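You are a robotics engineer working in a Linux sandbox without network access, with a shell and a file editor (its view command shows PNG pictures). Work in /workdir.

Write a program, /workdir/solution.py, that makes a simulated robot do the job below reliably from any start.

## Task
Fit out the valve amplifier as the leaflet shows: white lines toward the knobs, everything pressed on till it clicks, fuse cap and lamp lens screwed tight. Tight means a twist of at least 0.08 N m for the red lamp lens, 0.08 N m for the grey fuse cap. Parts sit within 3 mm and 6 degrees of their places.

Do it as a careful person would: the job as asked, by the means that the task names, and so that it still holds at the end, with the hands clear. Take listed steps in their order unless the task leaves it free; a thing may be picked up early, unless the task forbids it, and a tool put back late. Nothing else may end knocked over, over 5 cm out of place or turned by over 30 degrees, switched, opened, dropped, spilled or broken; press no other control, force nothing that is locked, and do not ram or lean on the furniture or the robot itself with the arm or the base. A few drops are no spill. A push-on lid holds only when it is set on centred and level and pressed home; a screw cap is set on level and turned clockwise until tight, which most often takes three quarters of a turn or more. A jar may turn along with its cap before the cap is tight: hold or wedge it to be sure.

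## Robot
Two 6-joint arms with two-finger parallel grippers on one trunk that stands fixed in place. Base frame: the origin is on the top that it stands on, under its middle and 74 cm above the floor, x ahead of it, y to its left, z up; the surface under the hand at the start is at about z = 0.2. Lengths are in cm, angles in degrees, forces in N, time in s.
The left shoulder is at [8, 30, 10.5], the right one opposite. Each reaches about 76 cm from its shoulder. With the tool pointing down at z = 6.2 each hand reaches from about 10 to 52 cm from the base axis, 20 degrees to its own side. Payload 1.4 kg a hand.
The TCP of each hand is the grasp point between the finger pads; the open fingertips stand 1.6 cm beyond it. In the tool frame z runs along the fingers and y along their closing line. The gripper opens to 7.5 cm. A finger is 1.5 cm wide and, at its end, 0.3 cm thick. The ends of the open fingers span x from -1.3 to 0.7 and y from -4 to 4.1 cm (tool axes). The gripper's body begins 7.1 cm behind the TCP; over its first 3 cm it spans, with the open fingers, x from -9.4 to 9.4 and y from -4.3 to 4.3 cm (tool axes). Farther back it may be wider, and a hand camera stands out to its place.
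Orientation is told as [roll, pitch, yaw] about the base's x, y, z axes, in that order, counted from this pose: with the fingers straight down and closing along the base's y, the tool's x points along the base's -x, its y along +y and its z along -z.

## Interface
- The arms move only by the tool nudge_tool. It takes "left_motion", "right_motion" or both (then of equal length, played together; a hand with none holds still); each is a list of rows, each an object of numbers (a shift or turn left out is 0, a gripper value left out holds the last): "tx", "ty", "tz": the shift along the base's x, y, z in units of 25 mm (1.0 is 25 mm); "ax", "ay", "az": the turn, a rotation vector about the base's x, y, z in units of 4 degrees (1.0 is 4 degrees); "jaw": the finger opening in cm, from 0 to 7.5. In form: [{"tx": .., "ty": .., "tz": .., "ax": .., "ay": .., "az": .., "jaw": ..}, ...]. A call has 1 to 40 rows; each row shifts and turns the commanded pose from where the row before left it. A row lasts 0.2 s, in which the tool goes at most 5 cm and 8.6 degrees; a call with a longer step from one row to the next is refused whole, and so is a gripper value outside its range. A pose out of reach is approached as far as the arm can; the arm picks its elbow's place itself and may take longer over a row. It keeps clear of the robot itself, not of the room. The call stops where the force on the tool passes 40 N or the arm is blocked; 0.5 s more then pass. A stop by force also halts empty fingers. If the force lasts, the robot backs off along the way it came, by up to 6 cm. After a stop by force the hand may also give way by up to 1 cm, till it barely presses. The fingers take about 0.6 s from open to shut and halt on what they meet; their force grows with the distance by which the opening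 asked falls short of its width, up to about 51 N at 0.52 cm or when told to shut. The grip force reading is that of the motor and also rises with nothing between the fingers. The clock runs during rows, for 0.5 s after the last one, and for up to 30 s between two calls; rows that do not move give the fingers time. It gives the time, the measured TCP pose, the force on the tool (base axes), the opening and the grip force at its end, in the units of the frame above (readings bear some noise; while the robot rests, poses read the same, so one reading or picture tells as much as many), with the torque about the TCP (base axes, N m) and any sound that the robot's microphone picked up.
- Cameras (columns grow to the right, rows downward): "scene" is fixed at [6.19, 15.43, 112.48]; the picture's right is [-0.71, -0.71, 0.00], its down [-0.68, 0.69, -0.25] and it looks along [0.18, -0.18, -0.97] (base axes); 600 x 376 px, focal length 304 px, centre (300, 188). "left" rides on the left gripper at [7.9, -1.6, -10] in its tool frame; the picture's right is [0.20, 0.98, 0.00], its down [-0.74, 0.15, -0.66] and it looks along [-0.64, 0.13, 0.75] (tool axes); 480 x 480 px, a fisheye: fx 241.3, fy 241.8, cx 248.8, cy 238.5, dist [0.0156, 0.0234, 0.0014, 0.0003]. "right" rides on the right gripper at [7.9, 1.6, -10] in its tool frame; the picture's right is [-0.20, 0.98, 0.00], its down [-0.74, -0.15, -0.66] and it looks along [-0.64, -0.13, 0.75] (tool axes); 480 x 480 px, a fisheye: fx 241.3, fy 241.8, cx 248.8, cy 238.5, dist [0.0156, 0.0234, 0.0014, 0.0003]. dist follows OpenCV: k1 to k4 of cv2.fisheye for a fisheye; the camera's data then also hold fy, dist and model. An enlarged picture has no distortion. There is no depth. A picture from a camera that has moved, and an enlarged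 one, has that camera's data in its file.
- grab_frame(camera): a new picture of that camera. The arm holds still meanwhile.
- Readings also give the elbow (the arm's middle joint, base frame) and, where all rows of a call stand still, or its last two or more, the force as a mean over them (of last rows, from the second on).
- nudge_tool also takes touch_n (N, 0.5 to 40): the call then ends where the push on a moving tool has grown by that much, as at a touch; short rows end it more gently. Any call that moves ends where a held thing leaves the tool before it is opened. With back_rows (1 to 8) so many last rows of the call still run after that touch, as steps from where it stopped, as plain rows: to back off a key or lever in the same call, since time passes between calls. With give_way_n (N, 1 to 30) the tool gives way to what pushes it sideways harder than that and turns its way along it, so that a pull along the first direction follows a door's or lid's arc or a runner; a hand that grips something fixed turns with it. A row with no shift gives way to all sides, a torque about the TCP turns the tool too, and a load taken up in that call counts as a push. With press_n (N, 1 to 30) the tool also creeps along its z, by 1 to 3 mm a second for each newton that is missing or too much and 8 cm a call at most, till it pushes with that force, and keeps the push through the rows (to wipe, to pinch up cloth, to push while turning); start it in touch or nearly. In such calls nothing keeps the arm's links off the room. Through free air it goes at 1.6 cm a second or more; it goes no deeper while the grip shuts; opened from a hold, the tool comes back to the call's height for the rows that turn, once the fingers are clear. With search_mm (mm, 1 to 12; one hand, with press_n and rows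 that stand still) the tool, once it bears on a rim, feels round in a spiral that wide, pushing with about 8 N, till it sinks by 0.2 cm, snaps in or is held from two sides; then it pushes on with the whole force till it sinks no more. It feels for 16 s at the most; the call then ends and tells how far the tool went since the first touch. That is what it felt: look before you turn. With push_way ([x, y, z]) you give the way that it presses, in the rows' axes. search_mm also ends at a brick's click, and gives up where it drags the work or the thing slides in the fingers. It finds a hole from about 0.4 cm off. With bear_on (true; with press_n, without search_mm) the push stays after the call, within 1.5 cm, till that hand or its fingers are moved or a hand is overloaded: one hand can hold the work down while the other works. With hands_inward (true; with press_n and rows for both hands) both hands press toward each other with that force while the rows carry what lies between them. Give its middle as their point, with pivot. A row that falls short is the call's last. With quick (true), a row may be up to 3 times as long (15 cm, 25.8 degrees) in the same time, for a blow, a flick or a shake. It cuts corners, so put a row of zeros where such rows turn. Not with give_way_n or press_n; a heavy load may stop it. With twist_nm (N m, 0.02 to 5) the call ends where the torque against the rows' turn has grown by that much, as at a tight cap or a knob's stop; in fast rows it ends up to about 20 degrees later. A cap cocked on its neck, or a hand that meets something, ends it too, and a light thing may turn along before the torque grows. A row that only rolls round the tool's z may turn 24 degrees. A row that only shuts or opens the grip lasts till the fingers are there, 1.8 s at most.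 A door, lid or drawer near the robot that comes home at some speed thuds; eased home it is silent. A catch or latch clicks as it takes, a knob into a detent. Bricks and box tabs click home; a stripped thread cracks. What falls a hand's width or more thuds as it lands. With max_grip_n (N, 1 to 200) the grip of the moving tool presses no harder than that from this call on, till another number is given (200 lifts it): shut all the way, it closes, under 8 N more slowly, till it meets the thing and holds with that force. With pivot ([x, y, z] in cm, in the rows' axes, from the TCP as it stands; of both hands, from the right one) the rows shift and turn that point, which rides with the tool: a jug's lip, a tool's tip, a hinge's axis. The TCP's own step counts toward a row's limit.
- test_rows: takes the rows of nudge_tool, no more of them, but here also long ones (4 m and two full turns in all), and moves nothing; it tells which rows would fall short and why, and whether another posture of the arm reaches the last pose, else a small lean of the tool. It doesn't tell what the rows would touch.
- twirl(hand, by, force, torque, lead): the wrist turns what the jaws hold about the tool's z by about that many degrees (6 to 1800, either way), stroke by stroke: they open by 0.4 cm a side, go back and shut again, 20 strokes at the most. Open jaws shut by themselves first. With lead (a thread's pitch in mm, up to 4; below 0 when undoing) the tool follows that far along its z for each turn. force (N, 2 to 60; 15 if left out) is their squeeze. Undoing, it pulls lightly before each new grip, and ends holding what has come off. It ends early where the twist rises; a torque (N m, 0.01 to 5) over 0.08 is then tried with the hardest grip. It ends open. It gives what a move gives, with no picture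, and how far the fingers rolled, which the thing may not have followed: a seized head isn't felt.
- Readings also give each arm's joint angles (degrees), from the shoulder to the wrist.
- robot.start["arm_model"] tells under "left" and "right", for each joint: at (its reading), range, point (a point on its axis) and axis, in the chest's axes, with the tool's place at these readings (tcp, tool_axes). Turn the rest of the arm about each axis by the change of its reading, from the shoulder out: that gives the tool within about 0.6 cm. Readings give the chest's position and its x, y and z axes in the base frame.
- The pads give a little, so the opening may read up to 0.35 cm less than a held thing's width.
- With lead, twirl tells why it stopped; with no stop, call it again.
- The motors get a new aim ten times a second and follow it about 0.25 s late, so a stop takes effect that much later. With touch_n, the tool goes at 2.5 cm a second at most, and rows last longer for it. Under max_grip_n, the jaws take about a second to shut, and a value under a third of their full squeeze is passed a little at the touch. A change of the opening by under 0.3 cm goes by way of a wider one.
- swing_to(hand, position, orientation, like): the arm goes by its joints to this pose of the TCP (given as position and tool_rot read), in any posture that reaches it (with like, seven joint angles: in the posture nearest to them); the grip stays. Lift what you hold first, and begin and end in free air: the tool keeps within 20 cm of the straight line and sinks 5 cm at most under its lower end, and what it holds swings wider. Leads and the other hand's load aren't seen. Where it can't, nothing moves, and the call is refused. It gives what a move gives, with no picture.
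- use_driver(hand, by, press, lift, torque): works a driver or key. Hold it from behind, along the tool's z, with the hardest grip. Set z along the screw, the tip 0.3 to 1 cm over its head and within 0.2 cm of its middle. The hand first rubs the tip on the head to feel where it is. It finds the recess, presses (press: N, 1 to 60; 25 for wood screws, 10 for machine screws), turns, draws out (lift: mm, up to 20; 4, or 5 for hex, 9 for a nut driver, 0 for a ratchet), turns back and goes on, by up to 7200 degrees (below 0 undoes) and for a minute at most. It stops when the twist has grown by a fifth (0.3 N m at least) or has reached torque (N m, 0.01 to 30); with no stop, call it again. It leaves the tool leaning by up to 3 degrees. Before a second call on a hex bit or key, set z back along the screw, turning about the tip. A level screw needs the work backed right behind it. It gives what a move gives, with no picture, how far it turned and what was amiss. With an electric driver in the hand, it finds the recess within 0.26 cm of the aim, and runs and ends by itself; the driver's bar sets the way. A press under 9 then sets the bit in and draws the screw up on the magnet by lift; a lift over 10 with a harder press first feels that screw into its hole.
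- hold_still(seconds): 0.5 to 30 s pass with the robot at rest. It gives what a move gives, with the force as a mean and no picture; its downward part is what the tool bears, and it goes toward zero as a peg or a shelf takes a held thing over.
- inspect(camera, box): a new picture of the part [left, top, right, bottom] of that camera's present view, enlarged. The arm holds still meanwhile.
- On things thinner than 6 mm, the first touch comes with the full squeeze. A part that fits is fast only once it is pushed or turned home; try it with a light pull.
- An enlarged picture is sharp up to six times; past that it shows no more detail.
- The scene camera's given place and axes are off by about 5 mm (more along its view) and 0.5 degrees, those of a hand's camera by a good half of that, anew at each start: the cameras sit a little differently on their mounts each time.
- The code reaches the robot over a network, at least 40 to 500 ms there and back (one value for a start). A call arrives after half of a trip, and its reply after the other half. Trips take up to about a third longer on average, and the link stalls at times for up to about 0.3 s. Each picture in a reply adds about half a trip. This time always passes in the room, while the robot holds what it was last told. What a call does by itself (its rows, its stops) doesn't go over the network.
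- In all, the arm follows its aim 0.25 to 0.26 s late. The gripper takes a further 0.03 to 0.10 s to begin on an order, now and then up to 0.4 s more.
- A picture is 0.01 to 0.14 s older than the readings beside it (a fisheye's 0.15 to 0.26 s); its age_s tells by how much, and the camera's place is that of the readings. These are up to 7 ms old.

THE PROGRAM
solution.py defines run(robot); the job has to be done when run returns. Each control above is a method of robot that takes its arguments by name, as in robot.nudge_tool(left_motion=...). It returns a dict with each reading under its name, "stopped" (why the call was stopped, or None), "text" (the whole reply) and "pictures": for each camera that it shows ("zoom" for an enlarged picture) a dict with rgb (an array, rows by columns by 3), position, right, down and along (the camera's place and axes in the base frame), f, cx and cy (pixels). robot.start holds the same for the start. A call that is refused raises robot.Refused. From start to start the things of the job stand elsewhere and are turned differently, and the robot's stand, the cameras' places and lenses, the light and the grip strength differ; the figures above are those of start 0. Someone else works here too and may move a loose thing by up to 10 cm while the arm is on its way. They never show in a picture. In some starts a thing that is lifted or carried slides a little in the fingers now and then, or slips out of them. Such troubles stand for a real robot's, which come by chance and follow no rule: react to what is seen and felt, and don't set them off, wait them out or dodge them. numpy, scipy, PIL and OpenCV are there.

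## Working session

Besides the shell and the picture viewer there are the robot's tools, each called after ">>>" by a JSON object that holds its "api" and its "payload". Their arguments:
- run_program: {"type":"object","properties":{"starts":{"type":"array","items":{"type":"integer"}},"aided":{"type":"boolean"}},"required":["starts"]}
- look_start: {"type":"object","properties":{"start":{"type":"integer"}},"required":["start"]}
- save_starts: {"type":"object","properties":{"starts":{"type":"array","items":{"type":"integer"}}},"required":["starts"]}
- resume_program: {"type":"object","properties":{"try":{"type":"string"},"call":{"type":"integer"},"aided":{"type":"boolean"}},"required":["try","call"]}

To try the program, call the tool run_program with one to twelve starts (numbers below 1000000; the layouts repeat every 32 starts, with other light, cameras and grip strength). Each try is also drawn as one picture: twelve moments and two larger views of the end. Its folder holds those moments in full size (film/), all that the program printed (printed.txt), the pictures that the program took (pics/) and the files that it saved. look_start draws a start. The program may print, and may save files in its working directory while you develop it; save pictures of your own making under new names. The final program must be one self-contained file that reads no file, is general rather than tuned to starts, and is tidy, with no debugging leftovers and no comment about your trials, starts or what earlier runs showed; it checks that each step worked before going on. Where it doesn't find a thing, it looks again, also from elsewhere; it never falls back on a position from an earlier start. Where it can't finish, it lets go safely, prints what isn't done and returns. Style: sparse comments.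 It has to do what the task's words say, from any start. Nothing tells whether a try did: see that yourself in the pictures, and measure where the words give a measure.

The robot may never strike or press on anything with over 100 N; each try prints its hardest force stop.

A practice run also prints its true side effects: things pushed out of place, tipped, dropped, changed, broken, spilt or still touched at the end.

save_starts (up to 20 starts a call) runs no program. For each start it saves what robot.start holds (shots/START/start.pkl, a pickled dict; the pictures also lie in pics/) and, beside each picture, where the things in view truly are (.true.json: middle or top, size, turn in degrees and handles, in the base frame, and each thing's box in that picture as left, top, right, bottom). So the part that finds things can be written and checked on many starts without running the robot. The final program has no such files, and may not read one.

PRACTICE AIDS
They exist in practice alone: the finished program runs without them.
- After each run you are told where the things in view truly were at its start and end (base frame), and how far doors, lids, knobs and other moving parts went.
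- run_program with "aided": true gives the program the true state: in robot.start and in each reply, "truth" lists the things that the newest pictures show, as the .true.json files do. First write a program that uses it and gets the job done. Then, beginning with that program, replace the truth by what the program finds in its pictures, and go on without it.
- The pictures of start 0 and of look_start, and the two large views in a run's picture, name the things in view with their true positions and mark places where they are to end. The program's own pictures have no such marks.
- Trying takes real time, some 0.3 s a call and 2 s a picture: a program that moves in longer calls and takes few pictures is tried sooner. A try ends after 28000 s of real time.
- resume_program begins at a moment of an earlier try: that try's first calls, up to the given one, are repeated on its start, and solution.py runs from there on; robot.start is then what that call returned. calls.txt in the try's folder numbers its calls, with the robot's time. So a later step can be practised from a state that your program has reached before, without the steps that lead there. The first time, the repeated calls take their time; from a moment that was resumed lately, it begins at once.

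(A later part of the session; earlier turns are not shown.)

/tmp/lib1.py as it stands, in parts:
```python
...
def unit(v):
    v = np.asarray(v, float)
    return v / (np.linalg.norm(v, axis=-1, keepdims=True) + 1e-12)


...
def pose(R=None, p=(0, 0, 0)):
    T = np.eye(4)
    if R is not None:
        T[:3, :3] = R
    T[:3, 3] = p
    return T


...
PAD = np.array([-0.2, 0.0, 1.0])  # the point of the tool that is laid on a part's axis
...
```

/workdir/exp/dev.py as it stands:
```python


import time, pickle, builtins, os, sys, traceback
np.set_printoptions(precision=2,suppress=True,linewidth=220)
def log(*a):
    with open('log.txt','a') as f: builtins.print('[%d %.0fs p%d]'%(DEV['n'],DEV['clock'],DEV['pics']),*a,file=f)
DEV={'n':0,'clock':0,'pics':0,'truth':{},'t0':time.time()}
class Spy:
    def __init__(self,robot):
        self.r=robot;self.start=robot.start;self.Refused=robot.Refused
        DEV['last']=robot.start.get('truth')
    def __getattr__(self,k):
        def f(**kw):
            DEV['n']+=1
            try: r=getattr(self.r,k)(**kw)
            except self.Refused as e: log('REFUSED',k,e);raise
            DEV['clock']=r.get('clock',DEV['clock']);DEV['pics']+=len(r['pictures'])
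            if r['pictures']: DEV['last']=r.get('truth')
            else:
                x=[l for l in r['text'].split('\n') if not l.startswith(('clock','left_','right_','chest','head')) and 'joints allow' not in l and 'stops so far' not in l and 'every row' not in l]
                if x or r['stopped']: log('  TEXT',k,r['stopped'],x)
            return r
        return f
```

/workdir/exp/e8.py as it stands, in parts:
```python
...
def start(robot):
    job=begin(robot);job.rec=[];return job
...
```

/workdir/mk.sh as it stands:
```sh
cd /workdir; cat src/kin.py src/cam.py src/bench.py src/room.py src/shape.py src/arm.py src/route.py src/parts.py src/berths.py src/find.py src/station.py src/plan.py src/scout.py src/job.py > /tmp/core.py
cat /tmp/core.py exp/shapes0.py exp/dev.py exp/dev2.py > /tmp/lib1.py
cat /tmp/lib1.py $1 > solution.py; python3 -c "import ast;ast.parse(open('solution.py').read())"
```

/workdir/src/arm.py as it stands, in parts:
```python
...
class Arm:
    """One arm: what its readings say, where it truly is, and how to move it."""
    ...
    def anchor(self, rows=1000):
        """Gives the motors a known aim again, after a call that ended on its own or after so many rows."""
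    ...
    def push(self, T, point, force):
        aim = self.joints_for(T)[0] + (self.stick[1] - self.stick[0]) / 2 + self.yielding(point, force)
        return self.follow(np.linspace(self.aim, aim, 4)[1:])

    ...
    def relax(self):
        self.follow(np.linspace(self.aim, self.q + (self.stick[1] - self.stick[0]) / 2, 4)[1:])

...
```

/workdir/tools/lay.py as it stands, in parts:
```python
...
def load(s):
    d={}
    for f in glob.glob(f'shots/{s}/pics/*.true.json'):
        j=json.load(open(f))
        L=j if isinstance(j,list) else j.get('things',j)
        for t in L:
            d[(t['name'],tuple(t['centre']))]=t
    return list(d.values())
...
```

View /workdir/runs/034_start159/film.png

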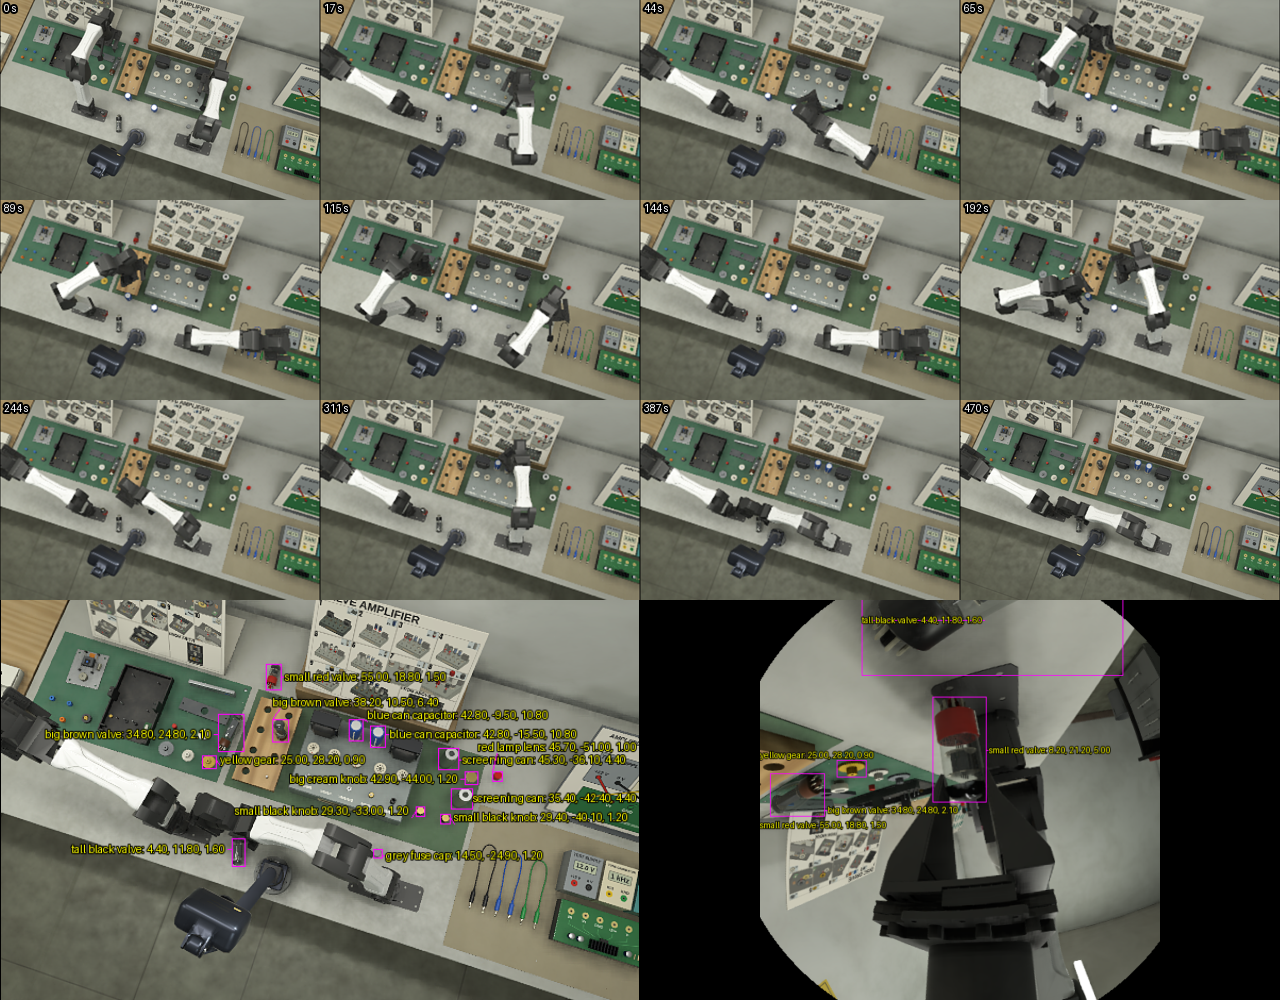

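```bash
cd /workdir; awk -F'[[ ]' '$2>=255' runs/034_start159/log.txt | cut -c1-200; awk -F'[[ ]' '$2>=380 && $2<=480' runs/034_start145/log.txt | cut -c1-170 | grep -v "  reg\|line" | awk '/measure/{k=$1;if(k!=p&&l)print l;l=$0;p=k;next}{if(l)print l;l="";print}'; awk -F'[[ ]' '$2>=660 && $2<=688' runs/034_start145/log.txt | cut -c1-170
```

```text
[255 447s p61]   seat the rack[-10 29]-10 turn80 tilt56 h6.2
[258 452s p61]  SNAG the small red valve does not come up @ persist:2350 set_aside:2402 insert:2178 offer:2131 lift:2035
[259 453s p61]   seat the rack[-10 29]-10 turn80 tilt56 h6.2
[262 457s p61]  SNAG the small red valve does not come up @ persist:2350 set_aside:2402 insert:2178 offer:2131 lift:2035
[262 457s p61] CRASH Stuck('dev cap') run:2580 empty_hand:2397 persist:2346 _rec:2539
[262 457s p61]   seat the rack[-10 29]-10 turn80 tilt56 h6.2
[265 462s p61]  SNAG the small red valve does not come up @ persist:2350 set_aside:2402 insert:2178 offer:2131 lift:2035
[267 464s p61]   TEXT nudge_tool stopped in row 3 (right hand): the force on the tool passed its limit at 46 N (the readings are from after the stop); the commanded pose is now the measured one ['stop
[270 467s p61]   TEXT nudge_tool stopped in row 4 (right hand): the force on the tool passed its limit at 67 N (the readings are from after the stop); the commanded pose is now the measured one ['stop
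[273 470s p61]   TEXT nudge_tool stopped in row 4 (right hand): the force on the tool passed its limit at 52 N (the readings are from after the stop); the commanded pose is now the measured one ['stop
[273 470s p61] END ['r', 'r', 'can', 'can', 'B', 'B', 'T', 'f', 'lens', 'cap', 'K', 'k', 'k'] cpu34 real846
[381 602s p107]     study 3 [-.03 -.02 .02][-.1 -.1 .0] proof 0.17 (35/26) sh [.02 -.01 -.00] [-.17 .18 .13] [-.29 -.01 .12]  ERR[.0 .1 -.1] tilt0/0 yaw-27
[381 602s p107]  pick r[-3.2 38.1 4.0] left turn-140 tilt10 h5.0 jaw+2.4 cost 7.5
[384 605s p108]     pick 1 [-.03 -.05 .00][-.8 .4 .0] proof 0.25 (58/34) sh [-.31 .07 .09]  ERR[.0 .1 -.1] tilt1/0 yaw3
[388 611s p108]   grip 2.73 True
[389 612s p108]   seat the rack[-3 29]110 turn-140 tilt10 h4.9
[397 628s p110]     measure 2 [.32 -.04 -.90][.7 -1.7 -.0] 0.50 sh [.02 -.01 .00] [-.02 .01 -.00]  ERR[.1 .0 .1] tilt1/1 yaw3
[407 657s p110]   TEXT nudge_tool None ['the left tool went since the first touch: [-0.09, -0.21, 0.0]', ]
[409 658s p110]   press False dip:1.01 2:1.11 3:1.10 4:1.08 4:1.08
[410 660s p110]   seat the rack[-3 29]60 turn-138 tilt8 h4.8
[419 676s p112]     measure 2 [.08 .14 -.94][.9 .9 .1] 0.47 sh [.01 -.02 -.02] [-.01 .02 .01]  ERR[.0 -.0 .1] tilt2/2 yaw1
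[431 707s p112]   TEXT nudge_tool None ['the left tool went since the first touch: [-0.11, 0.08, 0.0]', ]
[433 709s p112]   press False dip:0.96 2:1.04 3:1.04 4:1.04 4:1.03
[434 710s p112]   seat the rack[-3 29]30 turn-138 tilt9 h4.9
[442 725s p114]     measure 2 [.08 .20 -.00][.8 .2 .1] 0.53 sh [-.00 -.02 -.01] [.00 .02 .01]  ERR[.1 -.1 .1] tilt2/2 yaw1
[453 754s p114]   TEXT nudge_tool None ['the left tool went since the first touch: [-0.13, 0.1, 0.01]', ]
[455 756s p114]   press False dip:0.94 2:1.05 3:1.06 4:1.02 4:1.02
[456 757s p114]   seat the rack[-3 23]40 turn-137 tilt10 h4.9
[465 773s p116]     measure 2 [-.25 .02 .00][-.1 .1 -.0] 0.54 sh [.04 -.04 .01] [-.05 .04 -.01]  ERR[-.1 -.0 .1] tilt1/2 yaw0
[471 781s p116]   press True dip:0.59 2:0.06 3:-0.04
[473 784s p116]   RACKED r[-3.4 23.0 4.5]
[473 784s p116]  pick r[-3.4 23.0 4.5] left turn-60 tilt20 h5.0 jaw+2.4 cost 0.3
[476 789s p117]     pick 1 [-.05 .01 -.00][.2 .7 .0] proof 0.03 (38/29) sh [-.05 .01 -.11]  ERR[-.1 .0 -.0] tilt1/0 yaw1
[479 794s p117]   grip 2.75 True
[480 795s p117]   seat socket 2[1 7]0 turn-60 tilt20 h5.0
[660 1060s p151]     study 1 [-.23 .19 -.00][.6 -.2 .0] proof 0.17 (50/36) sh [-.14 .07 -.01]  ERR[-.1 .2 -.0] tilt1/0 yaw-45
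[660 1060s p151]     line False 0.0 unseen 137 yaw-45
[660 1060s p151]  pick B[-3.4 29.5 6.4] left turn-100 tilt40 h7.7 jaw+2.4 cost 6.8
[664 1070s p152]     pick 1 [-.02 -.00 -.00][.0 .2 .0] proof 0.13 (48/30) sh [-.07 -.25 -.04]  ERR[-.1 .2 -.0] tilt1/0 yaw-45
[671 1079s p152]   grip 4.23 True
[672 1080s p152]   seat socket 4[1 -6]0 turn-100 tilt40 h7.7
[683 1097s p154]     reg [.00 .00 .00] 0.00 way [.1 .8 .7]
[683 1097s p154]     reg [-.08 -.08 -.01] 0.57 way [-.8 .2 .5]
[683 1097s p154]     measure 2 [.49 .10 -.27][.9 -.0 -.0] 0.49 sh [-.16 -.03 .03] [.00 .00 -.00]  ERR[.5 -.1 -.2] tilt2/2 yaw-45
[683 1097s p154]     measure 2 [.53 .09 -.31][1.0 .5 -.0] 0.52 sh [-.09 -.02 .02] [.00 .00 -.00]  ERR[.6 -.1 -.2] tilt2/2 yaw-45
[683 1097s p154]     measure 2 [-.99 .48 -.46][4.5 3.3 .0] 0.30 sh [.00 .00 .00] [-.00 -.00 -.00]  ERR[-.6 -.1 -1.8] tilt6/2 yaw-45
[683 1097s p154]     measure 2 [-.51 .37 .42][4.6 2.2 .0] 0.30 sh [.00 .00 .00] [-.00 -.00 .00]  ERR[-.3 -.2 -2.1] tilt6/2 yaw-45
[683 1097s p154]     measure 2 [.51 .10 -.29][1.0 .3 -.0] 0.51 sh [-.17 -.03 .04] [.00 .00 -.00]  ERR[.6 -.1 -.2] tilt2/2 yaw-45
[683 1097s p154]     measure 2 [.76 .05 .45][1.3 -6.4 -.1] 0.30 sh [.00 .00 .00] [.00 -.00 .00]  ERR[.1 -.2 1.9] tilt7/2 yaw-46
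[683 1097s p154]     line False 54.0 unseen 28 yaw9
[686 1102s p155]     reg [-.02 -.19 -.13] 0.58 way [-.3 -.8 .5]
[686 1102s p155]     measure 3 [-.54 .12 .24][-.1 .4 .2] 0.38 sh [.00 .00 -.00] [.00 -.02 -.00] [-.01 .02 .00]  ERR[.0 .0 .1] tilt2/2 yaw9
[686 1102s p155]     measure 3 [-.54 .12 .25][-.1 .2 .2] 0.40 sh [-.00 -.00 .00] [.00 -.02 .00] [-.00 .02 -.00]  ERR[-.0 .0 .1] tilt2/2 yaw9
[686 1102s p155]     measure 3 [-.24 .22 -.25][1.5 -3.8 -.1] 0.21 sh [.00 .00 .00] [-.00 .00 -.01] [.00 -.00 .01]  ERR[-.1 .0 -1.8] tilt5/2 yaw9
[686 1102s p155]     measure 3 [-.67 .12 .43][3.0 3.2 -.3] 0.27 sh [-.03 .02 -.06] [.00 -.00 .00] [-.00 -.00 .00]  ERR[.1 -.2 -2.3] tilt6/2 yaw8
[686 1102s p155]     measure 3 [-.54 .12 .25][-.1 .2 .2] 0.40 sh [.00 .00 -.00] [.00 -.02 .00] [-.00 .02 -.00]  ERR[-.0 .0 .1] tilt2/2 yaw9
[686 1102s p155]     measure 3 [-.49 .17 -.02][1.5 -1.8 -.0] 0.29 sh [.00 .00 .00] [.00 -.01 -.00] [-.00 .01 .00]  ERR[-.2 -.1 1.2] tilt4/2 yaw9
[686 1102s p155]     line True -8.5 unseen 0 yaw0
[686 1102s p155]   seat the rack[-3 23]60 turn-146 tilt40 h7.8
[686 1102s p155]  SNAG out of the left arm's reach @ persist:2350 <lambda>:2578 fit:2361 insert:2178 offer:2131 lift:2030 line:845
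[688 1108s p155]   seat the rack[-3 23]60 turn-146 tilt40 h7.8
[688 1108s p155]  SNAG out of the left arm's reach @ persist:2350 <lambda>:2578 fit:2361 insert:2178 offer:2131 lift:2030 line:845
```

```bash
cd /workdir; cat > exp/x1.py <<'E'

def run(robot):
    spy=Spy(robot);spy.start=dict(robot.start,pictures=pickle.load(open('/workdir/shots/0/start.pkl','rb'))['pictures'])
    arm=Arm(spy,'right');arm.jaw=0
    def show(tag):
        r=robot.grab_frame(camera='right');t=[t for t in r['truth'] if 'red valve' in t['name'] and t['centre'][0]<20]
        print(tag,arm.reply['right_position'],arm.reply['right_ft_force'],arm.gap,arm.reply['stopped'],[(x['centre'],x.get('tilt')) for x in t],[l[:150] for l in arm.reply['text'].split('\n') if 'reach' in l])
    arm.anchor();show('start');T0=arm.tool
    for f in ((0,0,6),(0,0,12),(6,0,3),(12,0,3),(0,-8,3),(0,-16,3),(0,-8,16)):
        arm.push(pose(p=unit(np.array(f,float)))@arm.tool,PAD,np.array(f,float));show(f);arm.anchor();arm.relax()
E
sh mk.sh exp/x1.py
```

```text
(no output)
```

>>> {"api": "resume_program", "payload": {"try": "034_start159", "call": 199, "aided": true}}

```text
start 159: the program ran to its end; ended at 396 s after 25 calls; force stops 0; side effects: amp pre1 is still touched; picture: runs/035_start159/film.png
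truly, at the start (base frame, cm): blue can capacitor middle [19.4, 11.0, 4.5], turned -43.0 degrees; blue can capacitor middle [17.6, -4.4, 4.5], turned -98.0 degrees; small red valve middle [6.8, 20.9, 5.0], turned -84.0 degrees; small red valve middle [55.0, 18.8, 1.5], turned 91.0 degrees; screening can middle [45.3, -36.1, 4.4], turned -63.0 degrees; screening can middle [35.4, -42.4, 4.4], turned 47.0 degrees; big brown valve middle [34.8, 24.8, 2.1], turned 80.0 degrees; big brown valve middle [38.2, 10.5, 6.4], turned -99.0 degrees; tall black valve middle [4.4, 11.8, 1.6], turned -70.0 degrees; grey fuse cap middle [14.5, -24.9, 1.2], turned -42.0 degrees; red lamp lens middle [45.7, -51.0, 1.0], turned 57.0 degrees; big cream knob middle [42.9, -44.0, 1.2], turned -78.0 degrees; small black knob middle [29.4, -40.1, 1.2], turned -132.0 degrees; small black knob middle [29.3, -33.0, 1.2], turned 107.0 degrees; clamp bridge middle [39.0, 34.5, 0.6], turned -93.0 degrees; front bezel middle [46.0, 34.5, 1.6], turned -88.0 degrees
truly, at the end (base frame, cm): blue can capacitor middle [42.8, -9.5, 10.8], turned -90.0 degrees; blue can capacitor middle [42.8, -15.5, 10.8], turned -90.0 degrees; small red valve middle [8.2, 21.2, 5.0], turned -84.0 degrees; small red valve middle [55.0, 18.8, 1.5], turned 91.0 degrees; screening can middle [45.3, -36.1, 4.4], turned -63.0 degrees; screening can middle [35.4, -42.4, 4.4], turned 47.0 degrees; big brown valve middle [34.8, 24.8, 2.1], turned 80.0 degrees; big brown valve middle [38.2, 10.5, 6.4], turned -99.0 degrees; tall black valve middle [4.4, 11.8, 1.6], turned -70.0 degrees; red lamp lens middle [45.7, -51.0, 1.0], turned 57.0 degrees; big cream knob middle [42.9, -44.0, 1.2], turned -78.0 degrees; small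 black knob middle [29.4, -40.1, 1.2], turned -132.0 degrees; small black knob middle [29.3, -33.0, 1.2], turned 107.0 degrees; yellow gear middle [25.0, 28.2, 0.9], turned 90.0 degrees; white gear middle [25.0, 34.5, 0.9], turned 90.0 degrees; white disc clamp middle [32.0, 32.0, 1.0], turned 90.0 degrees
start [8.61, 20.31, 7.94] [0.1, 5.2, -0.7] 2.74 None [([8.1, 21.2, 5.0], 4)] []
(0, 0, 6) [8.7, 20.44, 8.17] [0.1, 5.1, -10.6] 2.74 None [([8.1, 21.2, 5.0], 4)] []
(0, 0, 12) [8.63, 20.57, 8.34] [0.4, 9.7, -15.6] 2.74 None [([8.1, 21.2, 5.0], 4)] ['right hand out of reach, approached as far as the arm can: row 3 (row 3: the arm would meet the other arm; short by 1.5 cm and 2.0 degrees)']
(6, 0, 3) [9.24, 20.35, 7.99] [-7.5, -4.2, -0.2] 2.79 None [([8.1, 21.2, 5.0], 4)] []
(12, 0, 3) [9.52, 20.31, 7.97] [-11.5, -2.7, -2.5] 2.78 None [([8.1, 21.2, 5.0], 5)] []
(0, -8, 3) [8.86, 20.08, 7.93] [0.2, 15.5, -1.0] 2.79 None [([8.2, 21.2, 5.0], 4)] []
(0, -16, 3) [8.84, 20.11, 7.87] [0.7, -1.2, 0.7] 2.79 None [([8.2, 21.2, 5.0], 5)] ["right hand out of reach, approached as far as the arm can: row 1 (row 1: the arm would meet the robot's body; short by 1.7 cm and 3.0 degrees)"]
(0, -8, 16) [8.98, 20.24, 8.34] [-0.9, 4.4, -14.7] 2.79 None [([8.2, 21.2, 5.0], 4)] []
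```

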